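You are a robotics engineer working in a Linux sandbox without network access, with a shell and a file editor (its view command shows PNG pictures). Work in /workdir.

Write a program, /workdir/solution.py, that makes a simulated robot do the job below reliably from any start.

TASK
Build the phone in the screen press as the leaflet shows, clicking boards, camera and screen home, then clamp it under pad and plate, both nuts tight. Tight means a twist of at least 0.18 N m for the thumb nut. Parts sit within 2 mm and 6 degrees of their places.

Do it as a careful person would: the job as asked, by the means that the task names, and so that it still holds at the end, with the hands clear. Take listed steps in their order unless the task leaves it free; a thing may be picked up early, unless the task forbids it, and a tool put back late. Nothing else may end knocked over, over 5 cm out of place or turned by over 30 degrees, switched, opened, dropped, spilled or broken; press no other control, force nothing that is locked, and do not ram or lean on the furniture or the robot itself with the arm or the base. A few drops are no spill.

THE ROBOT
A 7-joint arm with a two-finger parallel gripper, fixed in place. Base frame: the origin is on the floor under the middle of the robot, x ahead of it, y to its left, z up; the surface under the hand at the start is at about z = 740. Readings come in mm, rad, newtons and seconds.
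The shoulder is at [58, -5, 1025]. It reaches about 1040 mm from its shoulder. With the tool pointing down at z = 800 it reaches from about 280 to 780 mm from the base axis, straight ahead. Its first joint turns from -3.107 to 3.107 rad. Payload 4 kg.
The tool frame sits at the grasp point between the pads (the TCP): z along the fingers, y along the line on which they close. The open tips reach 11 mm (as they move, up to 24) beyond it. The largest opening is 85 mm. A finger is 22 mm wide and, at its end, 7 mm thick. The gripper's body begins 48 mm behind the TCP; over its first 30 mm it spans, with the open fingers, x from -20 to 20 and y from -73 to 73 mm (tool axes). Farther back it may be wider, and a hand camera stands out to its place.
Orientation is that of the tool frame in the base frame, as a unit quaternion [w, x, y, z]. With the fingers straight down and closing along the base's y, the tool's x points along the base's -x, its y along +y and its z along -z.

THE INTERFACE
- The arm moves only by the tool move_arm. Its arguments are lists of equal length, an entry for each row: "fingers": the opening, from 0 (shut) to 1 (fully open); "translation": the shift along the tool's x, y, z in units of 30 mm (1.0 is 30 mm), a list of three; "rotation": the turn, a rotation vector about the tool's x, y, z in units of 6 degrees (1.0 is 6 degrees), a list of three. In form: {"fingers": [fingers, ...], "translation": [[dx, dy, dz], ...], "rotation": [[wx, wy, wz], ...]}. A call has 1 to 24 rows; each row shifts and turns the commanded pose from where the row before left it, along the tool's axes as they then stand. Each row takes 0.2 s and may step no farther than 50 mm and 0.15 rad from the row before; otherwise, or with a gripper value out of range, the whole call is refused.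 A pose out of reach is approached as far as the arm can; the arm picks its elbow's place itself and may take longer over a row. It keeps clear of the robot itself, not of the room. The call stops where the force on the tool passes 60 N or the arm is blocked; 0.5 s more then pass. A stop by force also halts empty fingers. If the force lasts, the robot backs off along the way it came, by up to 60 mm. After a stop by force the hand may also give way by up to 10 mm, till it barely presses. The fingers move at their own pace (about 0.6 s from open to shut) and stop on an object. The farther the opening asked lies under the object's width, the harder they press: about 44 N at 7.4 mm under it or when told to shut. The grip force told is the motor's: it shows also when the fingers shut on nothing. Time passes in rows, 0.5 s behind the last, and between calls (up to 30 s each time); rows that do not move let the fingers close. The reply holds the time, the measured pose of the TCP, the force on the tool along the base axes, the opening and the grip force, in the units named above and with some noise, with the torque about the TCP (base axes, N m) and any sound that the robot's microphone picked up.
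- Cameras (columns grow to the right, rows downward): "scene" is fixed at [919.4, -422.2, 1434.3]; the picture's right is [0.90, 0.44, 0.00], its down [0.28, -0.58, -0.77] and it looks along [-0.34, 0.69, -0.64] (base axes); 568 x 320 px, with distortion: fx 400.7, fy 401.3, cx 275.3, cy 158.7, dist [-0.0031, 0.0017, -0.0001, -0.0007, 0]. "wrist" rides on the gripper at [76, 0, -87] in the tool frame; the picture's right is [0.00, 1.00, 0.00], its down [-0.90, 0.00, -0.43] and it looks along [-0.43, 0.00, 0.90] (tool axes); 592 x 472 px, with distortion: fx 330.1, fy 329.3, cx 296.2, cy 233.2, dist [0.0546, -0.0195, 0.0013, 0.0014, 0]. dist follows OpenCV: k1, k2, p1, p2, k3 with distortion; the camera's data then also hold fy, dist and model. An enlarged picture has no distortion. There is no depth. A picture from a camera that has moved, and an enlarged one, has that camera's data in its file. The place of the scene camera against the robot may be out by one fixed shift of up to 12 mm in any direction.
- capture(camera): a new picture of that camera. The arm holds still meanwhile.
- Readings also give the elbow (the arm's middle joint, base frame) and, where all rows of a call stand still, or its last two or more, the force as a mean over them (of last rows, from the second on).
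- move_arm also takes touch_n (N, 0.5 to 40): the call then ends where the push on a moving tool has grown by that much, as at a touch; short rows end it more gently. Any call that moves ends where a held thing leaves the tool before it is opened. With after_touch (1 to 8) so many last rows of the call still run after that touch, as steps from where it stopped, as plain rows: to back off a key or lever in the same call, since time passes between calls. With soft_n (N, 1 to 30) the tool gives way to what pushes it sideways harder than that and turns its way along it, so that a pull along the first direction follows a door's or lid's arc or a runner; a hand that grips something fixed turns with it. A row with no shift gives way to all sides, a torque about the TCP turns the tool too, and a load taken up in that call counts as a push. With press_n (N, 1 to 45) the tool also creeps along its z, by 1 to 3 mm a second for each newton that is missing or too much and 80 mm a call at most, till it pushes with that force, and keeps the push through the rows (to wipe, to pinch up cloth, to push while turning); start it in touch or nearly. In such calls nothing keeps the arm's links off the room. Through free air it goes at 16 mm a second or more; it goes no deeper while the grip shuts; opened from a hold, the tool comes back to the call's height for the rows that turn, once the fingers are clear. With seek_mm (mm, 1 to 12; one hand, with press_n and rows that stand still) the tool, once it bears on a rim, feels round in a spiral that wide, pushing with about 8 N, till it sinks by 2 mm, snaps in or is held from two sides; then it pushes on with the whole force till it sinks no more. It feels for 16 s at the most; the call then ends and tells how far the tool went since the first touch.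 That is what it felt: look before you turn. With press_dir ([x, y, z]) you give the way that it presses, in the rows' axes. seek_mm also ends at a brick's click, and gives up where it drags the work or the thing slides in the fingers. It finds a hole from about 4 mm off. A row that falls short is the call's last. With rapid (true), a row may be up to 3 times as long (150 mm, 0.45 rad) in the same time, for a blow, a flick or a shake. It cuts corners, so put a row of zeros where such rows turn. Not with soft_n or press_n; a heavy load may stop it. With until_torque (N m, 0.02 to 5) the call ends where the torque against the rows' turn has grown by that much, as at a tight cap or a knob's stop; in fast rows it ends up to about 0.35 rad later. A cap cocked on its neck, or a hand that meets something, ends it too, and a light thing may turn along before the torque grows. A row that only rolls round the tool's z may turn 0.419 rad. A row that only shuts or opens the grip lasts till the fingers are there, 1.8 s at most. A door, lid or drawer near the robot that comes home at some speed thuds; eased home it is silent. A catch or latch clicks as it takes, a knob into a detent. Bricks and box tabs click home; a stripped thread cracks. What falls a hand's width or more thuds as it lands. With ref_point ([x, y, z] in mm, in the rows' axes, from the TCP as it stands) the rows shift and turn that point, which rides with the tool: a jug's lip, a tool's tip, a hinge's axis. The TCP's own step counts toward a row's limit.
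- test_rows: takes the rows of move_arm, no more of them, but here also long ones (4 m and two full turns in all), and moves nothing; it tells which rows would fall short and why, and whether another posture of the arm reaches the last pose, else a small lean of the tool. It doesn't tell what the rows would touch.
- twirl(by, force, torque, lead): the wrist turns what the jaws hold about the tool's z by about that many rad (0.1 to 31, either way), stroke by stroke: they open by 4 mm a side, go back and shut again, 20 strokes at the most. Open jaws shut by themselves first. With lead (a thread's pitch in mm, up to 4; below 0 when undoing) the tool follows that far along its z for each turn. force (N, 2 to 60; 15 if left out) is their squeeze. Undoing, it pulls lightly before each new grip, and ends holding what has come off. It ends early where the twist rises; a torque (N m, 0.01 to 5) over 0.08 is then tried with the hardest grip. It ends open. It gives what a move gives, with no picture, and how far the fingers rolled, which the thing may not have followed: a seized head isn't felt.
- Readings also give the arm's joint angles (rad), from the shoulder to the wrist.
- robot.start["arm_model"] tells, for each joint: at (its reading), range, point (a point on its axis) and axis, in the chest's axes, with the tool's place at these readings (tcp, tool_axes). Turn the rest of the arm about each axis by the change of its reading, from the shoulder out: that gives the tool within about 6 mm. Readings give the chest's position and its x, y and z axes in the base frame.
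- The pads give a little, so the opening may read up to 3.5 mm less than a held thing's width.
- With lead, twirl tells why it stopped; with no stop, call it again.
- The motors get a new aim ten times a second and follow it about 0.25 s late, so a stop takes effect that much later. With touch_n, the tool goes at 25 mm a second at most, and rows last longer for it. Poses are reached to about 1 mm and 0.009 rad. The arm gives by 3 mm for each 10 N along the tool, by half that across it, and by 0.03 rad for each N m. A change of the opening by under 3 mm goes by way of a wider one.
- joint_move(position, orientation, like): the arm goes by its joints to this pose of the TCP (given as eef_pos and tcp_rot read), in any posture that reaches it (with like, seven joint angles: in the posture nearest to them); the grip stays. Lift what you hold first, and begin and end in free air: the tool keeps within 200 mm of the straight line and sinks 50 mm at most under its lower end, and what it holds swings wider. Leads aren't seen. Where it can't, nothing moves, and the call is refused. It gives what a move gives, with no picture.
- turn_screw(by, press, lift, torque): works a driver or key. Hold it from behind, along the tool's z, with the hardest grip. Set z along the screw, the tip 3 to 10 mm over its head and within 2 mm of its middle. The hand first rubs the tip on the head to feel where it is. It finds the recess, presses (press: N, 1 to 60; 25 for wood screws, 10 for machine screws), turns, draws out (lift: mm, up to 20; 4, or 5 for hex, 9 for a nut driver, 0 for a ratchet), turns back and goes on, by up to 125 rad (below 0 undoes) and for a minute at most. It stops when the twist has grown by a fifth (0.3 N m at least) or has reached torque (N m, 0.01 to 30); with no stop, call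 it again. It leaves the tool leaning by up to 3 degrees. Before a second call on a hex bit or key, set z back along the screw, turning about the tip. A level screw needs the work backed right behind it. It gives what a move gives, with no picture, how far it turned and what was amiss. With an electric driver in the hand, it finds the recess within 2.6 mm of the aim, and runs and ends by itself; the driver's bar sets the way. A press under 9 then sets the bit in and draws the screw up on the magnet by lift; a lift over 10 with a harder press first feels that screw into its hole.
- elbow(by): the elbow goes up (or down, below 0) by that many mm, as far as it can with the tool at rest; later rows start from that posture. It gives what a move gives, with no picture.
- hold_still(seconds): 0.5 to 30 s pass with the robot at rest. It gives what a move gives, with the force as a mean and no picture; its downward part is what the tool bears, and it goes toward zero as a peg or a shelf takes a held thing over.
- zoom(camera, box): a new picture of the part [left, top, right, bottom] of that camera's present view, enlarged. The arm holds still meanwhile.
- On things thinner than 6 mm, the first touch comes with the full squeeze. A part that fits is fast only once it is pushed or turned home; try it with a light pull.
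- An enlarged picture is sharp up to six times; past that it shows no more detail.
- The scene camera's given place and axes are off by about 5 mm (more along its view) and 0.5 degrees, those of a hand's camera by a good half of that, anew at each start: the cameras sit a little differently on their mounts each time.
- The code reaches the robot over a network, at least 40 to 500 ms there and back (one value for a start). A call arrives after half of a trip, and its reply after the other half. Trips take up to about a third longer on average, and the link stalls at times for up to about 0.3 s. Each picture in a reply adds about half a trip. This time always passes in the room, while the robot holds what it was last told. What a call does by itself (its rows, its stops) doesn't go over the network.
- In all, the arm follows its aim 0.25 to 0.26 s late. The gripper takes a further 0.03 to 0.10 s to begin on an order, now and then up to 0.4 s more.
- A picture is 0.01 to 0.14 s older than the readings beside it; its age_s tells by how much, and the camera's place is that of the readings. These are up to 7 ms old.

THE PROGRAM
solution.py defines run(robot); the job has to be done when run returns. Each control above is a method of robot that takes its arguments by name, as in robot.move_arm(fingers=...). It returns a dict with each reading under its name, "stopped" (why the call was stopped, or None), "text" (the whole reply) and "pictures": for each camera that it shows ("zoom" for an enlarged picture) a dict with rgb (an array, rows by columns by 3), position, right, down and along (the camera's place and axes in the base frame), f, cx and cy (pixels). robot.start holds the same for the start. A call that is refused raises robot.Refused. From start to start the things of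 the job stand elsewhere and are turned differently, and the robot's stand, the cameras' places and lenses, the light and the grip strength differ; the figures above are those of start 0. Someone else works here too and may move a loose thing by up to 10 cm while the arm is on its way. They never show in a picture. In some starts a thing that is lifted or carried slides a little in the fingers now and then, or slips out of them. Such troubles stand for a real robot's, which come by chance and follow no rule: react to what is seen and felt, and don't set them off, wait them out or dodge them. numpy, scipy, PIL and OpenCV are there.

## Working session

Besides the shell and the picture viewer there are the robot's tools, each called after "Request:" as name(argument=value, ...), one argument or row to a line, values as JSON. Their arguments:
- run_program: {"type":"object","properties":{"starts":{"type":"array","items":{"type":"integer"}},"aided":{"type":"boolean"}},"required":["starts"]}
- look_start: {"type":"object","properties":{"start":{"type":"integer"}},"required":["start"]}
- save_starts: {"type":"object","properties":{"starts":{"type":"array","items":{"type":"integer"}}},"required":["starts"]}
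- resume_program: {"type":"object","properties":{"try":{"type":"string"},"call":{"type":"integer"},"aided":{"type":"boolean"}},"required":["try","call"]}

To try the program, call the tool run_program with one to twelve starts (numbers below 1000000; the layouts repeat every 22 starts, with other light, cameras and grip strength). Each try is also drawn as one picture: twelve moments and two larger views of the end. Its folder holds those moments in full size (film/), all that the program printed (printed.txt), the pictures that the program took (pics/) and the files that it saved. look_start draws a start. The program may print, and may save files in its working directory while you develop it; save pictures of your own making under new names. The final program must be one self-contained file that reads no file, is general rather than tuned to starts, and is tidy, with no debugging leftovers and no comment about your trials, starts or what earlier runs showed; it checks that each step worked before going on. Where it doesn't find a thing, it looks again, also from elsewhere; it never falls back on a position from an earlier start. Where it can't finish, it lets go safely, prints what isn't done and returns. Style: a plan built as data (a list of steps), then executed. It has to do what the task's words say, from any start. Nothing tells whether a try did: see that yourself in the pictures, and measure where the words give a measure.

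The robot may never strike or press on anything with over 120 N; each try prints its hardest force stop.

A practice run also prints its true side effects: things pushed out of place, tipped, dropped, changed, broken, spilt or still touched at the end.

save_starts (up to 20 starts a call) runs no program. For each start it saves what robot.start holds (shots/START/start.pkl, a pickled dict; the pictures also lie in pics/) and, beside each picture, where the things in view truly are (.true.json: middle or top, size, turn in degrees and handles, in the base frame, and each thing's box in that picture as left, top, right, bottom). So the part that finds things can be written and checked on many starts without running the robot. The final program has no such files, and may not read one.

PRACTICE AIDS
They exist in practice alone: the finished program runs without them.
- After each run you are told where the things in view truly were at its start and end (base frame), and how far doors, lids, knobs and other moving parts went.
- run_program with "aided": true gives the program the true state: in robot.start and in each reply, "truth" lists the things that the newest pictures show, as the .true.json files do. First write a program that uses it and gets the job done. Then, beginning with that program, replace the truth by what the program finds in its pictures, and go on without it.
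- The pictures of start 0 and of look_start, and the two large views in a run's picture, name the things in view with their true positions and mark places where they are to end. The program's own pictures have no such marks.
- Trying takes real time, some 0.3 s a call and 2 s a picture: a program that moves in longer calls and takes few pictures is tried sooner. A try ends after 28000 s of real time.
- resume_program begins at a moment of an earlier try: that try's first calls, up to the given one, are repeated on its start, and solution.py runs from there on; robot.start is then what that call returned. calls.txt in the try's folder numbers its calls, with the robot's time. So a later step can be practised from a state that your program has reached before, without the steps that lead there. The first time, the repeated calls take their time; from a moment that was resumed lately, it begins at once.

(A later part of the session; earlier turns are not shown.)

Request:
run_program(
  starts=[4,7,0,3,8,6],
  aided=true,
)

```text
start 4: the program ran to its end; ended at 7538 s after 5751 calls; force stops 1, the hardest at 60 N; side effects: none; picture: runs/020_start4/film.png
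truly, at the start (base frame, mm): phone housing middle [467.0, 523.0, 749.0], turned -45.0 degrees; card reader middle [651.0, 78.0, 756.0], turned -45.0 degrees; loudspeaker middle [636.0, 170.0, 756.0], turned -45.0 degrees; vibration motor middle [672.0, 134.0, 756.0], turned -45.0 degrees; phone battery middle [351.0, 329.0, 751.0], turned -15.0 degrees; foam pad middle [849.0, 203.0, 750.0], turned -123.0 degrees; pressure plate middle [484.0, 251.0, 757.0], turned -45.0 degrees; main board middle [210.0, 491.0, 743.0], turned -43.0 degrees; charging board middle [580.0, 148.0, 756.0], turned -45.0 degrees; selfie camera middle [615.0, 113.0, 756.0], turned -45.0 degrees; new screen middle [404.0, 461.0, 753.0], turned -45.0 degrees; thumb nut middle [651.0, 215.0, 754.0], turned -88.0 degrees; thumb nut middle [780.0, 293.0, 751.0], turned -167.0 degrees; blue job board middle [548.0, 315.0, 746.0], turned -45.0 degrees; screen press middle [576.0, 343.0, 773.0], turned -45.0 degrees
truly, at the end (base frame, mm): phone housing middle [469.0, 525.0, 749.0], turned -45.0 degrees; card reader middle [648.0, 78.0, 756.0], turned -46.0 degrees; loudspeaker middle [635.0, 170.0, 756.0], turned -46.0 degrees; vibration motor middle [670.0, 134.0, 756.0], turned -46.0 degrees; phone battery middle [338.0, 316.0, 747.0], turned -18.0 degrees; foam pad middle [603.0, 348.0, 775.0], turned 111.0 degrees; pressure plate middle [605.0, 349.0, 783.0], turned -70.0 degrees; main board middle [210.0, 491.0, 743.0], turned -43.0 degrees; charging board middle [578.0, 149.0, 756.0], turned -46.0 degrees; selfie camera middle [613.0, 113.0, 756.0], turned -46.0 degrees; new screen middle [604.0, 349.0, 768.0], turned -70.0 degrees; thumb nut middle [575.0, 426.0, 800.0], turned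 -116.0 degrees; thumb nut middle [632.0, 272.0, 800.0], turned -168.0 degrees; blue job board middle [548.0, 316.0, 746.0], turned -45.0 degrees; screen press middle [604.0, 349.0, 773.0], turned -70.0 degrees; screen leaflet middle [683.0, 577.0, 873.0], turned -39.0 degrees
1 [ 5.21 -0.19] gap 5.4
   touch nut 2 [5.01 0.01] gap 5.0
   pull nut 2 1:-0.4mm/-0.5N 2:-0.4mm/-2.0N 3:-0.4mm/-3.8N 4:-0.4mm/-5.4N 0:-0.4mm/-0.1N -2:-0.4mm/1.8N -4:-0.4mm/4.2N 0:-0.4mm/-0.1N
   nut 1 30 g27.1 y-116 0.04 0.70 (0.60) g24.9 y-116 F[ 3.17 -1.12  0.15]
   nut 1 30 g26.3 y-116 0.08 0.63 (0.55) g25.1 y-116 F[ 1.83  0.41 -2.7 ]
   nut 1 30 g26.8 y-116 0.03 0.56 (0.54) g25.3 y-116 F[-0.6   0.83  0.11]
   nut 1 30 g26.6 y-116 0.02 0.66 (0.61) g25.2 y-116 F[-1.33  1.98 -0.12]
   nut 1 30 g26.9 y-116 0.02 0.43 (0.30) g25.3 y-116 F[ 0.22  2.29 -2.37]
   nut 1 30 g26.7 y-116 0.02 0.56 (0.55) g25.1 y-117 F[ 2.26 -1.34 -0.01]
   nut 1 30 g26.8 y-116 0.06 0.59 (0.53) g25.1 y-117 F[ 2.48 -1.1   0.16]
   touch nut 1 [ 5.01 -0.29] gap 5.3
   touch nut 2 [ 5.11 -0.09] gap 5.2
   pull nut 2 1:0.2mm/0.1N 2:0.2mm/-1.2N 3:0.2mm/-2.6N 4:0.2mm/-3.9N 0:0.2mm/1.3N -2:0.2mm/4.7N -4:0.2mm/7.2N 0:0.2mm/1.9N
   pull nut 1 1:0.7mm/-0.7N 2:0.7mm/-1.9N 3:0.7mm/-3.3N 4:0.7mm/-5.1N 0:0.7mm/0.2N -2:0.7mm/2.0N -4:0.7mm/4.8N 0:0.7mm/0.1N
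   twirl nut 1 stops so far: 16, the hardest at 60 N | fingers rolled: 0.0 | strokes: 2 | stopped: the twist at the wrist rose to the torque asked for -114
   twirl nut 2 stops so far: 16, the hardest at 60 N | fingers rolled: 0.0 | strokes: 2 | stopped: the twist at the wrist rose to the torque asked for -168
   nut 2 10 g26.3 y-168 0.31 (0.24) g27.0 y-168 F[-3.06  0.66  0.12]
   nut 1 30 g26.8 y-114 0.22 0.04 -0.18 0.46 (0.51) g24.9 y-116 F[ 2.89 -1.5  -0.33]
   nut 2 8 g26.2 y-168 0.36 (0.28) g26.9 y-168 F[-2.87  1.47  0.65]
   nut 1 30 g26.8 y-116 0.23 0.05 -0.13 0.59 (0.53) g25.2 y-116 F[ 2.47 -1.8  -0.09]
   nut 2 8 g26.4 y-168 0.34 (0.28) g26.8 y-168 F[-3.51  1.09  1.13]
   nut 1 30 g26.8 y-116 0.22 0.08 -0.15 0.52 (0.46) g25.2 y-116 F[ 3.   -1.69  0.  ]
   nut 2 8 g26.5 y-168 0.35 (0.24) g26.8 y-168 F[-3.65  0.89  0.75]
   nut 1 30 g26.9 y-116 0.24 0.01 -0.16 0.58 (0.48) g25.2 y-116 F[-0.33  0.79 -0.21]
   nut 2 8 g26.2 y-168 0.39 (0.27) g26.8 y-168 F[-4.16  1.34  0.92]
   nut 1 30 g26.9 y-116 0.22 0.10 -0.15 0.58 (0.49) g25.2 y-116 F[ 2.87 -1.56 -0.02]
   nut 2 38 g26.4 y-168 0.30 (0.22) 0.29 (0.14) 0.05 -0.16 0.58 (0.51) g25.3 y-168 F[-1.82  1.79 -0.31]
   nut 1 30 g26.8 y-116 0.22 0.08 -0.16 0.51 (0.49) g25.3 y-116 F[ 3.33 -0.09  0.26]
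   nut 2 8 g26.5 y-168 0.29 (0.26) g26.7 y-168 F[-3.76  1.56  0.18]
   touch nut 1 [ 4.91 -0.19] gap 5.1
   touch nut 2 [ 5.31 -0.29] gap 5.6
The phone is built and clamped.
t=7538 calls=5751 pics=128

start 7: the program ran to its end; ended at 2331 s after 1647 calls; force stops 0; side effects: none; picture: runs/020_start7/film.png
truly, at the start (base frame, mm): phone housing middle [396.0, 594.0, 749.0], turned -45.0 degrees; card reader middle [580.0, 148.0, 756.0], turned -45.0 degrees; loudspeaker middle [566.0, 240.0, 756.0], turned -45.0 degrees; vibration motor middle [601.0, 205.0, 756.0], turned -45.0 degrees; phone battery middle [374.0, 262.0, 746.0], turned 48.0 degrees; foam pad middle [562.0, 64.0, 744.0], turned 138.0 degrees; pressure plate middle [414.0, 322.0, 757.0], turned -45.0 degrees; main board middle [447.0, 580.0, 754.0], turned 22.0 degrees; charging board middle [509.0, 219.0, 756.0], turned -45.0 degrees; selfie camera middle [544.0, 184.0, 756.0], turned -45.0 degrees; new screen middle [334.0, 532.0, 753.0], turned -45.0 degrees; thumb nut middle [564.0, 494.0, 754.0], turned 113.0 degrees; thumb nut middle [707.0, 142.0, 748.0], turned -94.0 degrees; blue job board middle [477.0, 385.0, 746.0], turned -45.0 degrees; screen press middle [506.0, 414.0, 773.0], turned -45.0 degrees
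truly, at the end (base frame, mm): phone housing middle [396.0, 594.0, 749.0], turned -45.0 degrees; card reader middle [579.0, 148.0, 756.0], turned -45.0 degrees; loudspeaker middle [565.0, 240.0, 756.0], turned -45.0 degrees; vibration motor middle [601.0, 204.0, 756.0], turned -45.0 degrees; phone battery middle [371.0, 260.0, 746.0], turned 45.0 degrees; foam pad middle [507.0, 415.0, 775.0], turned 134.0 degrees; pressure plate middle [506.0, 414.0, 783.0], turned -46.0 degrees; main board middle [447.0, 579.0, 754.0], turned 21.0 degrees; charging board middle [509.0, 219.0, 756.0], turned -45.0 degrees; selfie camera middle [544.0, 183.0, 756.0], turned -45.0 degrees; new screen middle [506.0, 414.0, 768.0], turned -46.0 degrees; thumb nut middle [562.0, 355.0, 800.0], turned 110.0 degrees; thumb nut middle [448.0, 473.0, 800.0], turned -112.0 degrees; blue job board middle [477.0, 385.0, 746.0], turned -45.0 degrees; screen press middle [505.0, 414.0, 773.0], turned -46.0 degrees; screen leaflet middle [673.0, 633.0, 873.0], turned -57.0 degrees
1  0.56  0.32]
   nut 1 36 g25.2 y-113 -0.02 g25.8 y-112 F[0.61 0.65 0.54]
   nut 2 135 g26.9 y128 -0.11 -0.07 -0.01 g25.0 y110 F[-0.05 -0.5  -0.12]
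   nut 2 135 g25.2 y110 -0.10 0.03 -0.02 g25.2 y110 F[-0.74 -0.78 -0.07]
   nut 2 135 g25.4 y110 0.03 -0.08 -0.10 g25.4 y110 F[-0.5  -0.36  0.15]
   nut 2 135 g24.9 y110 -0.12 -0.09 0.00 g24.9 y110 F[0.65 1.64 0.12]
   nut 2 135 g25.1 y110 0.01 -0.08 0.03 g25.1 y110 F[1.06 0.16 0.14]
   nut 2 135 g25.2 y110 -0.07 0.02 -0.09 g25.2 y110 F[ 0.59 -2.08 -0.03]
   nut 2 135 g25.3 y110 0.02 0.01 -0.09 g25.3 y110 F[-0.02 -1.32 -0.08]
   nut 2 135 g25.0 y110 -0.10 -0.02 0.02 g25.0 y110 F[-0.88 -2.16  0.2 ]
   nut 2 135 g25.4 y110 -0.07 -0.04 -0.07 g25.4 y110 F[ 1.07 -1.42  0.28]
   nut 2 135 g25.4 y110 0.03 -0.04 -0.15 g25.4 y110 F[0.96 0.54 0.14]
   nut 2 135 g25.4 y110 0.03 0.00 -0.08 g25.4 y110 F[-0.28 -0.47  0.26]
   nut 2 27 g25.4 y110 0.14 g26.7 y110 F[-1.19  0.3   0.07]
   touch nut 1 [ 5.26 -0.04] gap 5.3
   touch nut 2 [5.36 0.16] gap 5.2
   pull nut 2 1:-0.0mm/0.2N 2:-0.0mm/-2.2N 3:-0.0mm/-4.7N 4:-0.0mm/-6.5N 0:-0.0mm/-0.1N -2:-0.0mm/3.2N -4:-0.0mm/5.6N 0:-0.0mm/-0.2N
   nut 1 15 g24.9 y-113 0.37 (0.34) g26.3 y-113 F[2.87 0.79 0.25]
   nut 1 15 g24.5 y-113 0.40 (0.29) g26.4 y-113 F[ 2.61  1.23 -0.09]
   nut 1 15 g25.2 y-113 0.34 (0.27) g26.4 y-113 F[ 2.86  0.91 -0.08]
   nut 1 15 g24.7 y-113 0.39 (0.29) g26.5 y-113 F[2.85 0.75 0.03]
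   nut 1 15 g24.9 y-113 0.37 (0.30) g26.3 y-113 F[3.4  1.08 0.18]
   nut 1 15 g24.5 y-113 0.39 (0.32) g26.5 y-113 F[2.57 0.18 0.25]
   nut 1 15 g24.7 y-113 0.40 (0.29) g26.5 y-113 F[ 2.2   0.58 -0.33]
   touch nut 1 [ 5.26 -0.04] gap 5.3
   touch nut 2 [5.26 0.06] gap 5.2
   pull nut 2 1:-0.3mm/-0.4N 2:-0.3mm/-2.6N 3:-0.3mm/-2.4N 4:-0.3mm/-4.7N 0:-0.3mm/0.2N -2:-0.3mm/1.0N -4:-0.3mm/3.8N 0:-0.3mm/-0.0N
   pull nut 1 1:0.0mm/-0.1N 2:0.0mm/-3.4N 3:0.0mm/-3.3N 4:0.0mm/-4.6N 0:0.0mm/-0.2N -2:0.0mm/2.7N -4:-0.1mm/5.8N 0:0.0mm/0.3N
   twirl nut 1 fingers rolled: 0.0 | strokes: 2 | stopped: the twist at the wrist rose to the torque asked for -112
   twirl nut 2 fingers rolled: 0.0 | strokes: 2 | stopped: the twist at the wrist rose to the torque asked for 112
   nut 2 10 g25.0 y112 0.41 (0.41) g25.5 y110 F[-2.45 -0.53 -0.01]
   nut 1 8 g24.8 y-112 0.54 (0.40) g26.1 y-112 F[ 3.71  0.97 -0.16]
   nut 2 8 g25.3 y110 0.56 (0.49) g25.6 y110 F[-2.79  0.02  0.38]
   touch nut 1 [ 5.25 -0.05] gap 5.3
   touch nut 2 [ 5.46 -0.25] gap 5.7
The phone is built and clamped.
t=2331 calls=1647 pics=133

start 0: the program ran to its end; ended at 629 s after 371 calls; force stops 0; side effects: none; picture: runs/020_start0/film.png
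truly, at the start (base frame, mm): phone housing middle [537.0, 453.0, 749.0], turned -45.0 degrees; card reader middle [721.0, 7.0, 756.0], turned -45.0 degrees; loudspeaker middle [707.0, 99.0, 756.0], turned -45.0 degrees; vibration motor middle [742.0, 64.0, 756.0], turned -45.0 degrees; phone battery middle [438.0, 437.0, 758.0], turned 47.0 degrees; foam pad middle [902.0, 181.0, 749.0], turned 26.0 degrees; pressure plate middle [555.0, 180.0, 757.0], turned -45.0 degrees; main board middle [494.0, 354.0, 758.0], turned 127.0 degrees; charging board middle [651.0, 78.0, 756.0], turned -45.0 degrees; selfie camera middle [686.0, 42.0, 756.0], turned -45.0 degrees; new screen middle [475.0, 390.0, 753.0], turned -45.0 degrees; thumb nut middle [693.0, -53.0, 752.0], turned 141.0 degrees; thumb nut middle [672.0, 373.0, 754.0], turned -174.0 degrees; blue job board middle [619.0, 244.0, 746.0], turned -45.0 degrees; screen press middle [647.0, 272.0, 773.0], turned -45.0 degrees
truly, at the end (base frame, mm): phone housing middle [648.0, 272.0, 769.0], turned -45.0 degrees; card reader middle [721.0, 7.0, 756.0], turned -45.0 degrees; loudspeaker middle [707.0, 99.0, 756.0], turned -45.0 degrees; vibration motor middle [743.0, 64.0, 756.0], turned -45.0 degrees; phone battery middle [615.0, 314.0, 779.0], turned 47.0 degrees; foam pad middle [903.0, 182.0, 749.0], turned 26.0 degrees; pressure plate middle [555.0, 180.0, 757.0], turned -45.0 degrees; main board middle [662.0, 236.0, 779.0], turned 127.0 degrees; charging board middle [651.0, 78.0, 756.0], turned -45.0 degrees; selfie camera middle [686.0, 43.0, 756.0], turned -45.0 degrees; new screen middle [648.0, 272.0, 774.0], turned -45.0 degrees; thumb nut middle [693.0, -53.0, 752.0], turned 141.0 degrees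; thumb nut middle [673.0, 373.0, 754.0], turned -174.0 degrees; blue job board middle [619.0, 244.0, 746.0], turned -45.0 degrees; screen press middle [647.0, 272.0, 773.0], turned -45.0 degrees; screen leaflet middle [801.0, 499.0, 873.0], turned -42.0 degrees
 [-1.2 -0.5 -2. ] yaw 1 tilt 2/0
       level q 0.39 dz 1.83 tilt 2.28 err [-0.7  0.3 -0.2] yaw 0 tilt 0/0
   touch [-0.65  0.47  5.21] [-0.42 -1.34  5.15] 1
   rub [-0.68  1.15  5.21] [0.6 0.3 4.1] 1
   rub [-1.43  0.23  5.31] [-2.  -0.6  3.6] 1
   push [-1.36  0.31  5.21] [-1.2  -1.6   8.33] 1
   touch [-0.03  0.46  5.21] [-0.65 -0.4   3.37] 1
   rub [-0.85  0.3   5.11] [-2.2  0.   3.6] 1
   rub [-0.78  0.04  5.01] [-0.8 -0.9  3.6] 1
   push [-0.69 -0.02  4.91] [-1.11 -0.73  8.76] 1
seat (screen): the screen does not lie flat in its place
== seat (screen) t=473 calls=281 pics=59
  look screen q 0.43 err [-1.1 -0.8 -1.9] yaw 1 tilt 3/0
       level q 0.4 dz 1.72 tilt 2.73 err [-0.4 -0.  -0.2] yaw 0 tilt 0/0
   touch [ 0.11 -0.64  5.01] [-0.64 -0.2   3.25] 1
   rub [ 0.11 -0.04  5.01] [ 0.7 -0.3  2.3] 1
   rub [-0.17 -0.79  5.31] [-0.4 -0.3  3.2] 1
   push [-0.14 -0.62  5.21] [-1.48 -0.61  8.69] 1
   touch [1.2  0.59 5.21] [0.75 0.23 3.07] 1
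   rub [-0.96  0.71  5.11] [-1.4  0.5  3.2] 1
   rub [-0.3   0.09  5.21] [-0.6 -0.3  3. ] 1
   push [-0.21  0.12  5.11] [-0.95 -0.64  8.68] 1
seat (screen): the screen does not lie flat in its place
== seat (screen) t=524 calls=310 pics=61
  look screen q 0.47 err [-1.1 -0.7 -2. ] yaw 1 tilt 2/0
       level q 0.46 dz 1.85 tilt 2.26 err [-0.4  0.1 -0.2] yaw 0 tilt 0/0
   touch [ 0.71 -1.34  5.01] [0.34 0.21 3.75] 1
   rub [-1.25 -0.62  5.01] [-0.8  0.3  4.8] 1
   rub [-1.03 -1.36  5.11] [-1.8 -0.8  4.9] 1
   push [-1.   -1.31  5.01] [-0.38 -0.62  7.47] 1
   touch [-1.06 -0.7   5.21] [-0.87 -0.3   4.14] 1
   rub [-0.92 -0.28  5.21] [-0.7  0.   3.8] 1
   rub [-0.88 -1.36  5.11] [-1.4 -1.6  4.6] 1
   push [-0.6  -1.13  5.01] [-0.57 -0.05  7.3 ] 1
seat (screen): the screen does not lie flat in its place
== seat (screen) t=574 calls=340 pics=63
  look screen q 0.48 err [-1.  -0.5 -1.7] yaw 1 tilt 3/0
       level q 0.37 dz 1.5 tilt 2.63 err [-0.5  0.3 -0.2] yaw 0 tilt 0/0
   touch [-0.68 -0.05  5.11] [ 0.77 -0.2   4.12] 1
   rub [-1.48  0.95  5.11] [-0.7  1.2  5.7] 1
   rub [-1.57  0.01  4.91] [-1.1 -1.5  6. ] 1
   push [-1.58  0.05  4.91] [-1.27 -0.71  7.47] 1
   touch [ 0.13 -0.36  5.11] [-0.55 -1.09  2.98] 1
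   rub [-1.33  1.06  5.11] [-0.6 -0.5  3. ] 1
   rub [-0.93  0.16  4.91] [-1.7 -0.3  3.5] 1
   push [-0.87  0.14  4.81] [-0.54 -0.38  7.08] 1
seat (screen): the screen does not lie flat in its place
Not done: seat (screen), seat (pad), seat (plate), run down (nut 1), run down (nut 2), tighten
t=629 calls=371 pics=65

start 3: the program ran to its end; ended at 1933 s after 1281 calls; force stops 0; side effects: none; picture: runs/020_start3/film.png
truly, at the start (base frame, mm): phone housing middle [467.0, 453.0, 749.0], turned -45.0 degrees; card reader middle [651.0, 7.0, 756.0], turned -45.0 degrees; loudspeaker middle [636.0, 99.0, 756.0], turned -45.0 degrees; vibration motor middle [672.0, 64.0, 756.0], turned -45.0 degrees; phone battery middle [407.0, 428.0, 758.0], turned 169.0 degrees; foam pad middle [747.0, 184.0, 750.0], turned 111.0 degrees; pressure plate middle [484.0, 180.0, 757.0], turned -45.0 degrees; main board middle [309.0, 270.0, 747.0], turned 163.0 degrees; charging board middle [580.0, 78.0, 756.0], turned -45.0 degrees; selfie camera middle [615.0, 42.0, 756.0], turned -45.0 degrees; new screen middle [404.0, 390.0, 753.0], turned -45.0 degrees; thumb nut middle [414.0, 128.0, 748.0], turned -112.0 degrees; thumb nut middle [612.0, -63.0, 748.0], turned -162.0 degrees
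truly, at the end (base frame, mm): phone housing middle [577.0, 272.0, 769.0], turned -46.0 degrees; card reader middle [652.0, 7.0, 756.0], turned -45.0 degrees; loudspeaker middle [638.0, 99.0, 756.0], turned -45.0 degrees; vibration motor middle [673.0, 63.0, 756.0], turned -45.0 degrees; phone battery middle [671.0, 156.0, 749.0], turned 135.0 degrees; foam pad middle [576.0, 272.0, 780.0], turned 134.0 degrees; pressure plate middle [578.0, 272.0, 788.0], turned -46.0 degrees; main board middle [308.0, 268.0, 746.0], turned 160.0 degrees; charging board middle [581.0, 78.0, 756.0], turned -45.0 degrees; selfie camera middle [616.0, 42.0, 756.0], turned -45.0 degrees; new screen middle [577.0, 272.0, 773.0], turned -46.0 degrees; thumb nut middle [520.0, 331.0, 800.0], turned 93.0 degrees; thumb nut middle [634.0, 213.0, 800.0], turned 86.0 degrees; blue job board middle [549.0, 244.0, 746.0], turned -45.0 degrees; screen press middle [577.0, 272.0, 773.0], turned -46.0 degrees; screen leaflet middle [759.0, 475.0, 873.0], turned -59.0 degrees
l got
    ! 672 heard: pop
   touch nut 2 [ 0.9 -0.3] gap 1.2
   pull nut 2 1:0.2mm/-0.1N 2:0.2mm/0.1N 3:0.2mm/-0.9N 4:0.2mm/-4.0N 0:0.2mm/0.2N -2:0.2mm/4.0N -4:0.2mm/4.7N 0:0.2mm/0.2N
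    ! 737 heard: snap
    ! 738 heard: pop
   pull nut 1 1:-1.4mm/-4.0N 2:-1.4mm/-6.3N 3:-0.3mm/-8.6N 4:1.4mm/-8.9N 0:-0.9mm/-4.4N -2:-0.9mm/1.8NSNAP -4:-0.9mm/5.5NPOP 0:-0.9mm/-1.5N
   twirl nut 1 fingers rolled: 0.175 | strokes: 1 | stopped: it has come off its thread and is still held 175
   twirl nut 2 fingers rolled: 0.175 | strokes: 1 | stopped: it has come off its thread and is still held -123
   nut 2 90 g26.2 y-122 0.00 0.03 0.00 0.06 -0.02 0.03 -0.02 0.04 0.05 g24.7 y158 F[-3.01 -0.46  0.37]
    ! 810 heard: snap
    ! 811 heard: pop
   nut 2 90 g24.8 y158 0.00 -0.02 0.03 -0.02SNAP 0.03POP -0.04 0.03 -0.01 0.00 g24.8 y68 F[ 0.27  2.63 -2.85]
    ! 831 heard: snap
    ! 832 heard: pop
   nut 2 90 g24.8 y68 0.03 -0.03 0.01 0.03 0.06 0.00 0.02 -0.01SNAP 0.01POP g24.8 y-22 F[1.38 3.45 0.31]
   nut 2 90 g24.9 y-22 0.02 0.05 0.04 0.03 0.00 0.01 -0.05 0.06 0.02 g24.9 y-112 F[-2.61  0.89  0.83]
    ! 869 heard: snap
   nut 2 90 g24.7 y-112 -0.02 0.04SNAP 0.26 (0.15) 0.26 (0.13) 0.28 (0.12) 0.28 (0.10) 0.21 0.20 0.34 (0.13) g25.2 y159 F[-3.06 -0.76  0.44]
   nut 2 80 g25.3 y159 0.21 0.21 0.17 0.23 0.26 (0.13) 0.16 0.25 (0.23) 0.45 (0.32) g26.0 y86 F[ 1.93 -0.65 -0.58]
   nut 1 45 g26.7 y175 0.11 0.02 -0.20 0.30 (0.10) 0.15 0.17 g25.2 y159 F[-0.26 -0.21 -1.65]
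   nut 2 30 g26.8 y86 0.09 -0.01 -0.17 0.40 (0.33) g25.2 y86 F[-2.92  0.11 -0.02]
   nut 1 45 g25.2 y159 0.27 (0.14) 0.35 (0.15) 0.20 0.29 (0.22) 0.24 0.32 (0.17) g25.2 y115 F[ 2.21 -1.9   0.25]
   nut 2 30 g26.9 y86 0.08 -0.03 -0.18 0.43 (0.44) g25.9 y86 F[-2.54  1.67  0.13]
   nut 1 15 g25.2 y115 0.43 (0.21) 0.30 (0.26) g25.2 y100 F[-0.18  0.11  2.44]
   nut 2 30 g26.8 y86 0.10 -0.03 -0.17 0.53 (0.41) g25.5 y86 F[-2.42  1.08  0.37]
   nut 1 15 g26.4 y100 -0.21 0.38 (0.25) g25.4 y99 F[3.12 0.04 1.99]
   nut 2 30 g27.0 y86 0.11 0.04 -0.16 0.58 (0.44) g25.8 y86 F[-3.1   1.24  0.6 ]
   nut 1 22 g26.6 y99 -0.08 0.23 0.50 (0.27) g25.7 y94 F[ 2.84  0.14 -0.16]
   nut 2 30 g26.8 y86 0.15 -0.09 -0.16 0.46 (0.38) g25.7 y86 F[0.3  0.36 0.32]
   nut 1 22 g27.0 y94 -0.08 -0.20 0.43 (0.27) g25.1 y93 F[-0.01  0.07  0.18]
   nut 2 30 g27.1 y86 0.08 -0.01 -0.23 0.59 (0.39) g25.4 y86 F[-2.69  1.32 -1.95]
   touch nut 1 [-0.31 -0.51] gap 0.2
   touch nut 2 [-0.21 -0.51] gap 0.3
The phone is built and clamped.
t=1933 calls=1281 pics=97

start 8: the program ran to its end; ended at 1299 s after 805 calls; force stops 0; side effects: none; picture: runs/020_start8/film.png
truly, at the start (base frame, mm): phone housing middle [248.0, 370.0, 743.0], turned -44.0 degrees; card reader middle [615.0, 113.0, 756.0], turned -45.0 degrees; loudspeaker middle [601.0, 205.0, 756.0], turned -45.0 degrees; vibration motor middle [636.0, 170.0, 756.0], turned -45.0 degrees; phone battery middle [273.0, 545.0, 749.0], turned -66.0 degrees; foam pad middle [697.0, 280.0, 750.0], turned 83.0 degrees; pressure plate middle [449.0, 286.0, 757.0], turned -45.0 degrees; main board middle [364.0, 420.0, 753.0], turned -59.0 degrees; charging board middle [544.0, 184.0, 756.0], turned -45.0 degrees; selfie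 camera middle [580.0, 148.0, 756.0], turned -45.0 degrees; new screen middle [370.0, 496.0, 753.0], turned -45.0 degrees; thumb nut middle [814.0, 306.0, 748.0], turned -99.0 degrees; thumb nut middle [481.0, 137.0, 748.0], turned -174.0 degrees; blue job board middle [513.0, 350.0, 746.0], turned -45.0 degrees; screen press middle [541.0, 378.0, 773.0], turned -45.0 degrees
truly, at the end (base frame, mm): phone housing middle [541.0, 379.0, 769.0], turned -45.0 degrees; card reader middle [615.0, 113.0, 756.0], turned -45.0 degrees; loudspeaker middle [601.0, 205.0, 756.0], turned -45.0 degrees; vibration motor middle [636.0, 169.0, 756.0], turned -45.0 degrees; phone battery middle [273.0, 545.0, 749.0], turned -66.0 degrees; foam pad middle [541.0, 380.0, 780.0], turned 134.0 degrees; pressure plate middle [540.0, 379.0, 788.0], turned -46.0 degrees; main board middle [366.0, 422.0, 752.0], turned -57.0 degrees; charging board middle [544.0, 184.0, 756.0], turned -45.0 degrees; selfie camera middle [580.0, 148.0, 756.0], turned -45.0 degrees; new screen middle [541.0, 379.0, 773.0], turned -45.0 degrees; thumb nut middle [483.0, 437.0, 800.0], turned 107.0 degrees; thumb nut middle [598.0, 320.0, 800.0], turned 63.0 degrees; blue job board middle [513.0, 350.0, 746.0], turned -45.0 degrees; screen press middle [541.0, 378.0, 773.0], turned -45.0 degrees; screen leaflet middle [704.0, 605.0, 873.0], turned -40.0 degrees
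auge q 0.71 [-0.18  0.33 -0.02  0.16 -0.83 -0.04] err [-0.1 -0.5  0.3] yaw 0 tilt 1/0
   base press q 0.81 [-0.3  -0.11  0.04] lack 0
   down [ 0.05 -0.18 -0.38] slack 0.8 [-0.2  0.  -0.3]
   twirl 28.9 0.08 fingers rolled: 15.882 | strokes: 6 ['fingers rolled']
   twirl 13.02 0.08 fingers rolled: 13.02 | strokes: 6 ['fingers rolled']
   nut on stud q 0.67 [81.89  0.13  2.03] 0.42 err [-0.6 -1.2  1.2] yaw 0 tilt 0/0
== tighten t=710 calls=349 pics=89
  review press q 0.7 [-0.21 -0.08  0.    0.   -0.    0.02]
   nut on stud q 0.59 [-82.12   0.37   2.04] 0.78 err [-0.5 -0.1  1.2] yaw 0 tilt 1/0
   nut on stud q 0.63 [81.99  0.36  1.91] 0.49 err [-0.6 -1.2  1.1] yaw 0 tilt 0/0
   touch nut 1 [ 1.44 -0.26] gap 1.7
   touch nut 2 [ 1.44 -0.26] gap 1.7
   touch nut 1 [ 1.24 -0.16] gap 1.4
   touch nut 2 [ 1.34 -0.26] gap 1.6
   nut 1 135 g25.9 y30 0.00 -0.02 0.02 g25.9 y-105 F[-1.71  1.99 -0.22]
   nut 1 135 g26.2 y-106 0.01 -0.04 -0.02 g25.2 y118 F[ 0.2   1.17 -0.18]
   nut 1 135 g25.7 y118 -0.03 0.01 0.01 g25.5 y-21 F[-1.41  2.44  0.5 ]
   nut 1 63 g25.2 y-22 -0.04 0.00 g25.2 y-84 F[ 0.17  0.28 -0.11]
   nut 2 135 g26.0 y-15 -0.02 0.01 0.06 g26.0 y-151 F[-0.2   3.7   0.12]
   nut 2 135 g26.2 y-151 -0.03 -0.01 0.06 g24.9 y69 F[-0.02  3.12  0.23]
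   nut 2 135 g25.1 y68 0.03 -0.05 -0.01 g25.1 y-67 F[-0.87  2.5  -0.49]
   nut 2 63 g24.9 y-67 -0.01 0.00 g24.9 y-130 F[-1.51  1.81 -0.69]
   touch nut 1 [-0.15 -0.25] gap 0.1
   touch nut 2 [-0.15 -0.25] gap 0.1
   nut 1 45 g26.8 y-84 0.01 0.01 -0.02 -0.03 0.02 0.06 g26.8 y-129 F[-0.32  0.45  0.25]
   nut 2 45 g26.8 y-130 0.04 0.03 0.04 0.07 0.04 0.01 g26.8 y-175 F[-0.15 -0.63 -0.39]
   nut 1 45 g26.7 y-129 0.08 0.06 0.13 0.06 0.01 0.04 g25.4 y-159 F[-0.47  0.14 -0.18]
   nut 2 45 g26.7 y-175 0.06 0.01 0.18 0.16 0.07 0.18 g26.7 y141 F[-0.02 -0.59 -0.06]
   nut 1 45 g25.6 y-159 0.11 0.14 0.15 0.01 0.21 0.13 g25.0 y158 F[-0.4   0.13  0.05]
   nut 2 45 g27.0 y141 -0.03 -0.04 0.19 0.32 (0.09) 0.08 0.11 g25.1 y114 F[-2.92 -2.44 -0.09]
   nut 1 45 g24.7 y158 0.27 (0.07) 0.36 (0.12) 0.31 (0.11) 0.20 0.23 0.31 (0.09) g25.0 y114 F[0.29 0.12 0.49]
   nut 2 45 g25.2 y114 0.40 (0.17) 0.30 (0.19) 0.36 (0.21) 0.37 (0.11) 0.29 (0.08) 0.29 (0.16) g25.2 y70 F[-0.36 -0.15  0.29]
   nut 1 8 g25.3 y114 0.37 (0.26) g25.3 y107 F[ 3.37  1.65 -0.02]
   nut 2 8 g25.4 y70 0.55 (0.28) g25.4 y63 F[ 0.2  -0.08  0.71]
   touch nut 1 [-0.35 -0.45] gap 0.1
   touch nut 2 [-0.55 -0.35] gap -0.2
The phone is built and clamped.
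t=1299 calls=805 pics=95

start 6: the program ran to its end; ended at 2522 s after 1518 calls; force stops 0; side effects: none; picture: runs/020_start6/film.png
truly, at the start (base frame, mm): phone housing middle [502.0, 559.0, 749.0], turned -45.0 degrees; card reader middle [686.0, 113.0, 756.0], turned -45.0 degrees; loudspeaker middle [672.0, 205.0, 756.0], turned -45.0 degrees; vibration motor middle [707.0, 170.0, 756.0], turned -45.0 degrees; phone battery middle [356.0, 349.0, 746.0], turned 109.0 degrees; foam pad middle [854.0, 256.0, 750.0], turned -137.0 degrees; pressure plate middle [520.0, 286.0, 757.0], turned -45.0 degrees; main board middle [490.0, 612.0, 754.0], turned -74.0 degrees; charging board middle [615.0, 184.0, 756.0], turned -45.0 degrees; selfie camera middle [651.0, 148.0, 756.0], turned -45.0 degrees; new screen middle [440.0, 496.0, 753.0], turned -45.0 degrees; thumb nut middle [709.0, 17.0, 752.0], turned -166.0 degrees; thumb nut middle [672.0, 455.0, 754.0], turned 1.0 degrees
truly, at the end (base frame, mm): phone housing middle [612.0, 378.0, 769.0], turned -46.0 degrees; card reader middle [685.0, 113.0, 756.0], turned -45.0 degrees; loudspeaker middle [671.0, 205.0, 756.0], turned -45.0 degrees; vibration motor middle [707.0, 169.0, 756.0], turned -45.0 degrees; phone battery middle [354.0, 348.0, 746.0], turned 111.0 degrees; foam pad middle [610.0, 379.0, 780.0], turned 134.0 degrees; pressure plate middle [612.0, 378.0, 788.0], turned -46.0 degrees; main board middle [696.0, 254.0, 749.0], turned -135.0 degrees; charging board middle [615.0, 184.0, 756.0], turned -45.0 degrees; selfie camera middle [650.0, 148.0, 756.0], turned -45.0 degrees; new screen middle [612.0, 378.0, 773.0], turned -46.0 degrees; thumb nut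 middle [668.0, 319.0, 800.0], turned 0.0 degrees; thumb nut middle [554.0, 437.0, 800.0], turned 177.0 degrees; blue job board middle [583.0, 350.0, 746.0], turned -45.0 degrees; screen press middle [611.0, 378.0, 773.0], turned -46.0 degrees; screen leaflet middle [776.0, 551.0, 873.0], turned -45.0 degrees
-0.1] gap 0.3
   nut 1 45 g26.6 y41 -0.02 -0.02 0.01 0.01 0.02 0.01 g26.6 y-4 F[1.9  2.83 1.22]
   nut 2 45 g24.9 y-157 -0.02 0.01 0.02 0.05 0.01 0.02 g25.3 y158 F[ 0.21 -0.01 -0.14]
   nut 1 45 g27.0 y-4 0.03 0.02 0.06 0.05 0.04 0.14 g27.0 y-49 F[ 0.1  -0.04  0.07]
   nut 2 45 g24.6 y158 0.10 0.11 0.08 0.12 0.09 0.15 g24.6 y114 F[-1.8  -2.55  0.66]
   nut 1 45 g26.8 y-49 0.08 0.10 0.23 0.13 0.13 0.09 g26.8 y-93 F[-1.04  3.49  0.2 ]
   nut 2 45 g25.1 y114 0.18 0.17 0.15 0.21 0.13 0.21 g25.1 y70 F[-2.42 -2.64 -3.28]
   nut 1 45 g26.8 y-93 0.28 (0.11) 0.15 0.11 0.00 -0.17 0.24 g24.9 y-111 F[ 0.76 -0.88  0.11]
   nut 2 45 g25.5 y69 0.27 (0.12) 0.28 (0.12) 0.32 (0.16) 0.38 (0.18) 0.42 (0.21) 0.32 (0.14) g25.7 y27 F[-0.95 -0.37  0.13]
   nut 1 45 g24.6 y-111 0.31 (0.22) 0.31 (0.17) 0.32 (0.20) 0.27 (0.19) 0.24 0.25 (0.16) g25.1 y-154 F[ 0.12 -0.03  2.67]
   nut 2 45 g25.7 y27 0.45 (0.21) 0.38 (0.20) 0.26 (0.17) 0.11 0.11 -0.10 g25.6 y18 F[-2.93  1.36  0.22]
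   nut 1 45 g25.2 y-154 0.47 (0.17) 0.36 (0.24) 0.43 (0.18) 0.26 (0.16) 0.27 (0.15) 0.05 g26.6 y-171 F[ 2.67 -1.37  1.56]
   nut 2 45 g25.6 y19 0.40 (0.17) 0.42 (0.19) 0.43 (0.17) 0.17 0.22 0.02 g26.4 y11 F[-0.17 -1.4   0.66]
   nut 1 22 g27.0 y-171 -0.02 0.29 (0.13) 0.53 (0.25) g25.6 y-176 F[ 3.66 -0.05  0.08]
   nut 2 45 g26.6 y11 -0.10 0.40 (0.21) 0.33 (0.22) 0.28 (0.15) 0.15 -0.01 g26.9 y9 F[-0.18 -0.07 -1.92]
   nut 1 45 g26.7 y-176 -0.03 -0.20 0.37 (0.21) 0.45 (0.23) 0.24 0.08 g26.7 y-178 F[-0.87  0.67  0.04]
   nut 2 45 g26.9 y9 -0.02 0.25 (0.17) 0.42 (0.20) 0.30 (0.15) 0.17 0.06 g27.0 y7 F[ 0.29 -0.51 -0.31]
   nut 1 45 g26.8 y-178 -0.02 -0.09 0.27 (0.09) 0.34 (0.13) 0.18 0.18 g26.7 y-180 F[ 0.94 -0.32 -0.05]
   nut 2 45 g26.9 y7 0.00 0.15 0.40 (0.20) 0.35 (0.19) 0.22 0.17 g26.9 y5 F[-2.66  1.08  0.41]
   nut 1 30 g26.6 y-180 0.15 -0.07 0.21 0.34 (0.28) g26.1 y180 F[ 0.17 -0.2   0.26]
   nut 2 45 g26.6 y5 -0.02 -0.09 0.40 (0.24) 0.33 (0.19) 0.28 (0.15) 0.16 g27.2 y3 F[ 2.83 -0.72  0.2 ]
   nut 1 45 g26.6 y179 0.18 -0.06 0.06 0.31 (0.21) 0.29 (0.10) 0.21 g26.7 y178 F[ 0.77 -1.46 -1.85]
   nut 2 45 g26.7 y3 0.07 -0.14 0.55 (0.23) 0.37 (0.21) 0.27 (0.15) 0.19 g26.8 y2 F[ 0.59 -0.25 -0.01]
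   nut 1 30 g26.7 y178 0.18 0.03 -0.06 0.39 (0.30) g25.7 y177 F[ 3.06  0.08 -2.61]
   nut 2 45 g26.7 y2 0.06 -0.10 0.33 (0.18) 0.36 (0.22) 0.27 (0.17) 0.21 g26.8 y0 F[ 1.96 -0.97  0.18]
   touch nut 1 [-0.59 -0.29] gap -0.3
   touch nut 2 [-0.49 -0.59] gap 0.1
The phone is built and clamped.
t=2522 calls=1518 pics=105
```

```bash
cd /workdir
grep -c pop runs/020_start{6,8,3}/printed.txt; grep -n -B3 -A1 "60 N" runs/020_start4/printed.txt | head -12 | cut -c1-200; head -34 runs/020_start0/printed.txt | cut -c1-110 | grep -v level; awk '/== tighten/{p=1} p' runs/020_start3/printed.txt | head -32 | cut -c1-130 | grep -v -E "review|on stud"; awk '/== tighten/{p=1} p' runs/020_start6/printed.txt | head -22 | cut -c1-110 | grep -E "touch|stud"
```

```text
runs/020_start6/printed.txt:0
runs/020_start8/printed.txt:0
runs/020_start3/printed.txt:7
349-    ! 3887 stops so far: 13 | stopped in row 1: the arm was blocked (hand on something outside); the commanded pose is now the measured one
350-    ! 3892 stops so far: 14 | stopped in row 1: the arm was blocked (hand on something outside); the commanded pose is now the measured one
351-    ! 3897 stops so far: 15 | stopped in row 1: the arm was blocked (hand on something outside); the commanded pose is now the measured one
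352:    ! 3903 stops so far: 16, the hardest at 60 N | stopped in row 1: the force on the tool passed its limit at 60 N (the readings are from after the stop); the commanded pose is now the measured o
353-   pull nut 1 1:0.1mm/3.0N 2:1.0mm/0.3N 3:1.3mm/0.1N 4:2.5mm/-0.0N 0:0.3mm/2.1N -2:0.3mm/3.7N -4:0.2mm/7.2N 0:0.3mm/2.5N
354:   twirl nut 1 stops so far: 16, the hardest at 60 N | fingers rolled: 0.0 | strokes: 2 | stopped: the twist at the wrist rose to the torque asked for -111
355:   twirl nut 2 stops so far: 16, the hardest at 60 N | fingers rolled: 0.0 | strokes: 0 | stopped: the grip shut on nothing -166
356-tighten: the arm was stopped on its way: out of reach
--
440-   touch nut 2 [ 5.11 -0.09] gap 5.2
441-   pull nut 2 1:0.2mm/0.1N 2:0.2mm/-1.2N 3:0.2mm/-2.6N 4:0.2mm/-3.9N 0:0.2mm/1.3N -2:0.2mm/4.7N -4:0.2mm/7.2N 0:0.2mm/1.9N
442-   pull nut 1 1:0.7mm/-0.7N 2:0.7mm/-1.9N 3:0.7mm/-3.3N 4:0.7mm/-5.1N 0:0.7mm/0.2N -2:0.7mm/2.0N -4:0.7mm/4.8N 0:0.7mm/0.1N
MODE provoke
== get bearings t=0 calls=0 pics=0
press [646.82 272.33 743.12] yaw -45.5 tilt 0.8 q 0.74 gains [0.99 1.   1.01]
leaflet [-47.67 280.89 135.09] yaw 2.7 tilt 60.5 (np.float64(228.48109375349117), 161.0)
touch [766.12 766.12]
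press [646.71 272.02 746.12] yaw -45.0 tilt 0.0 q 0.75 mount [-0.21  0.95 -1.81] [-0.08 -0.14 -0.42]
board [ -0.06 -40.55  -6.  ] yaw -0.1 tilt 0.0 q 0.73
  look battery q 0.43 err [-2.   0.9 -7.2] yaw -2 tilt 10/0
  look main board q 0.46 err [-2.1  0.4 -4. ] yaw 0 tilt 6/0
  look housing q 0.9 err [ 0.2 -0.6 -0.1] yaw -0 tilt 0/0
  look screen q 0.73 err [-0.4 -0.2 -0.4] yaw 0 tilt 2/0
  look plate q 0.9 err [-0.2  0.2  0. ] yaw -0 tilt 2/0
  look charging board q 0.67 err [-0.4 -0.6 -0. ] yaw 0 tilt 1/0
  look camera q 0.76 err [-0.3  0.  -0.3] yaw -0 tilt 2/0
  look card reader q 0.88 err [-0.2 -0.2  0.2] yaw -0 tilt 2/0
  look motor q 0.85 err [-0.1 -0.8 -0.6] yaw -0 tilt 3/0
  look speaker q 0.89 err [-0.3 -0.4 -0.3] yaw -0 tilt 0/0
  look pad q 0.68 err [-7.  -3.7 -0.4] yaw 0 tilt 4/4
  look nut 1 q 0.47 err [-0.5 -0.8 -0.2] yaw 0 tilt 3/0
  look nut 2 q 0.76 err [-0.6  0.1  0.4] yaw 0 tilt 91/90
== seat (housing) t=176 calls=98 pics=40
  look housing q 0.87 err [ 0.  -0.7 -0.2] yaw -0 tilt 0/0
== tighten t=797 calls=403 pics=91
   touch nut 1 [ 1.4 -0.2] gap 1.6
   touch nut 2 [ 1.2 -0.3] gap 1.5
   touch nut 1 [ 1.4 -0.3] gap 1.7
   touch nut 2 [ 1.3 -0. ] gap 1.3
   nut 1 135 g25.9 y31 0.02 0.03 0.04 g25.0 y-113 F[-2.58  1.74  0.03]
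   nut 1 135 g25.0 y-113 -0.02 -0.01 0.01 g25.0 y112 F[-3.37  1.01  0.39]
   nut 1 135 g25.0 y112 -0.02 0.02 -0.03 g25.0 y-22 F[-1.35  2.7   0.11]
   nut 1 63 g24.8 y-22 0.00 0.02 g24.8 y-85 F[-3.33 -1.25  0.5 ]
   nut 2 108 g26.7 y-2 0.00 0.02 0.01 g26.7 y-109 F[-4.49 -0.08  1.12]
   touch nut 1 [-0.01 -0.11] gap 0.1
   touch nut 2 [ 1.09 -0.01] gap 1.1
   pull nut 2 1:0.3mm/-0.4N 2:0.4mm/-4.5N 3:0.6mm/-5.8N 4:2.1mm/-7.6N 0:0.4mm/-5.7N -2:0.3mm/-1.1N -4:0.3mm/0.3N 0:0.4mm/-3.6N
    ! 639 heard: pop
   nut 1 90 g26.6 y-85 0.03 -0.03 -0.02 0.02 -0.02POP 0.00 g26.6 y-175 F[ 0.01  0.31 -0.02]
    ! 641 heard: snap
    ! 646 heard: pop | stopped in row 1: the force on the tool changed by as much as was asked; the commanded pose now lies on the
    ! 654 heard: snap | stopped in row 1: the force on the tool changed by as much as was asked; the commanded pose now lies on th
    ! 657 heard: pop
   touch nut 1 [ 0.  -0.1] gap 0.1
    ! 668 heard: snap | stopped in row 1: the force on the tool changed by as much as was asked; the commanded pose now lies on th
    ! 672 heard: pop
   touch nut 2 [ 0.9 -0.3] gap 1.2
   pull nut 2 1:0.2mm/-0.1N 2:0.2mm/0.1N 3:0.2mm/-0.9N 4:0.2mm/-4.0N 0:0.2mm/0.2N -2:0.2mm/4.0N -4:0.2mm/4.7N 0:0.2mm/0.2N
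    ! 737 heard: snap
    ! 738 heard: pop
   pull nut 1 1:-1.4mm/-4.0N 2:-1.4mm/-6.3N 3:-0.3mm/-8.6N 4:1.4mm/-8.9N 0:-0.9mm/-4.4N -2:-0.9mm/1.8NSNAP -4:-0.9mm/5.5NPOP 0:-0.
   twirl nut 1 fingers rolled: 0.175 | strokes: 1 | stopped: it has come off its thread and is still held 175
   twirl nut 2 fingers rolled: 0.175 | strokes: 1 | stopped: it has come off its thread and is still held -123
   nut on stud q 0.65 [-82.28   0.08   2.27] 0.3 err [0.4 0.2 1.4] yaw 0 tilt 0/0
   nut on stud q 0.64 [81.84 -0.73  1.03] 1.35 err [-0.6 -0.7  0.2] yaw 0 tilt 1/0
   touch nut 1 [ 1.3  -0.29] gap 1.6
   touch nut 2 [ 1.5 -0.2] gap 1.7
   touch nut 1 [ 1.11 -0.2 ] gap 1.3
   touch nut 2 [ 1.51 -0.2 ] gap 1.7
   touch nut 1 [ 0.1 -0.2] gap 0.3
   touch nut 2 [ 0.2 -0.1] gap 0.3
```

```bash
cd /workdir; for s in 7 4 6 3; do echo "## $s"; grep -E "^   twirl [0-9]|== run|down \[|nut on stud" runs/020_start$s/printed.txt | tail -n +4| head -16 | cut -c1-150 | sed "s/\['fingers rolled'\]//; s/stopped: the twist at the wrist rose to the torque asked for/TORQUE/; s/ err.*//"; done; awk '/== tighten/{p=1} p' runs/020_start6/printed.txt | sed -n 9,17p | cut -c1-80
```

```text
## 7
== run down (nut 1) t=261 calls=202 pics=65
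   down [0.37 0.55 0.14] slack 0.8 [ 0.  -0.1  0.1]
   twirl 31 0.08 fingers rolled: 15.708 | strokes: 6 
   twirl 31 0.08 fingers rolled: 15.533 | strokes: 6 
   twirl 30.96 0.08 fingers rolled: 5.777 | strokes: 4 | TORQUE 
   nut on stud q 0.62 [-82.33  -0.14   6.08] 0.68
== run down (nut 2) t=477 calls=241 pics=72
   down [-0.09 -0.17 -0.38] slack 0.8 [-0.5  0.1 -0.3]
   twirl 31 0.08 fingers rolled: 15.882 | strokes: 6 
   twirl 31 0.08 fingers rolled: 15.708 | strokes: 6 
   twirl 30.61 0.08 fingers rolled: 5.603 | strokes: 4 | TORQUE 
   nut on stud q 0.62 [81.75  0.16  5.47] 0.69
   nut on stud q 0.62 [-82.16   0.02   6.23] 0.57
   nut on stud q 0.63 [82.17 -0.03  5.91] 0.33
## 4
== run down (nut 1) t=297 calls=201 pics=64
   down [-0.12  0.59 -0.5 ] slack 0.8 [-1.1  0.4  2.1]
   twirl 31 0.08 fingers rolled: 15.882 | strokes: 6 
   twirl 31 0.08 fingers rolled: 15.708 | strokes: 6 
   twirl 30.61 0.08 fingers rolled: 5.725 | strokes: 4 | TORQUE 
   nut on stud q 0.57 [-82.06  -0.54   5.45] 0.98
== run down (nut 2) t=512 calls=238 pics=71
   down [ 0.07  0.55 -0.58] slack 0.8 [ 0.7 -0.1  0.7]
   twirl 31 0.08 fingers rolled: 15.533 | strokes: 6 
   twirl 31 0.08 fingers rolled: 15.533 | strokes: 6 
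   twirl 31 0.08 fingers rolled: 5.62 | strokes: 4 | TORQUE 
   nut on stud q 0.63 [82.05 -0.27  5.93] 0.74
   nut on stud q 0.55 [-81.59  -0.24   5.43] 0.46
   nut on stud q 0.59 [82.69 -0.08  5.39] 0.94
   nut on stud q 0.61 [-82.03  -0.31   5.59] 1.43
   nut on stud q 0.64 [81.72 -0.04  5.64] 0.4
## 6
   down [-0.38  0.12  2.26] slack 1.5 [-0.2 -0.4 -2.4]
== run down (nut 1) t=530 calls=322 pics=79
   down [-0.22 -0.1  -0.58] slack 0.8 [0.5 1.  0.9]
   twirl 28.9 0.08 fingers rolled: 16.232 | strokes: 6 
   twirl 12.67 0.08 fingers rolled: 12.671 | strokes: 6 
   nut on stud q 0.59 [-82.42  -0.26   1.41] 0.59
== run down (nut 2) t=748 calls=378 pics=89
   down [ 0.11  0.15 -0.25] slack 0.8 [-0.2 -0.5 -0.1]
   twirl 28.9 0.08 fingers rolled: 15.359 | strokes: 6 
   twirl 13.54 0.08 fingers rolled: 13.544 | strokes: 6 
   nut on stud q 0.67 [81.87  0.04  1.52] 0.43
   nut on stud q 0.65 [-82.28   0.08   2.27] 0.3
   nut on stud q 0.64 [81.84 -0.73  1.03] 1.35
## 3
   down [1.44 0.38 0.52] slack 1.5 [-0.4  0.2 -1.9]
== run down (nut 1) t=427 calls=312 pics=77
   down [-0.17 -0.52 -0.47] slack 0.8 [-1.  -0.2 -0.2]
   twirl 28.9 0.08 fingers rolled: 16.057 | strokes: 6 
   twirl 12.85 0.08 fingers rolled: 12.846 | strokes: 6 
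   nut on stud q 0.63 [-81.93  -0.01   2.  ] 0.79
== run down (nut 2) t=621 calls=368 pics=84
   down [-0.3   0.29 -0.38] slack 0.8 [-0.2 -0.2  0.1]
   twirl 28.9 0.08 fingers rolled: 15.708 | strokes: 6 
   twirl 13.19 0.08 fingers rolled: 13.195 | strokes: 6 
   nut on stud q 0.64 [82.12  0.21  2.22] 0.11
   nut on stud q 0.63 [-81.89  -0.3    1.46] 1.3
   nut on stud q 0.65 [82.03  0.33  1.74] 0.15
   nut 1 135 g24.8 y112 -0.01 -0.04 -0.02 g24.8 y-22 F[-0.12  0.49 -0.28]
   nut 1 135 g24.9 y-22 -0.03 -0.05 -0.04 g24.9 y-157 F[ 0.34 -0.56 -0.4 ]
   nut 1 135 g24.6 y-157 0.03 -0.01 0.01 g24.6 y68 F[-0.04 -2.6  -0.13]
   nut 1 27 g24.9 y68 0.00 g24.9 y41 F[-0.41  2.44 -0.23]
   nut 2 135 g26.7 y-45 -0.02 0.02 0.00 g26.7 y180 F[0.1  0.91 0.29]
   nut 2 135 g26.7 y180 -0.04 0.03 -0.01 g26.7 y45 F[0.   0.21 2.07]
   nut 2 135 g26.6 y45 -0.05 0.02 0.01 g26.6 y-90 F[-2.31  1.91  0.02]
   nut 2 63 g26.9 y-90 -0.03 0.01 g26.9 y-153 F[2.91 0.99 0.1 ]
   touch nut 1 [ 0.1 -0.2] gap 0.3
```

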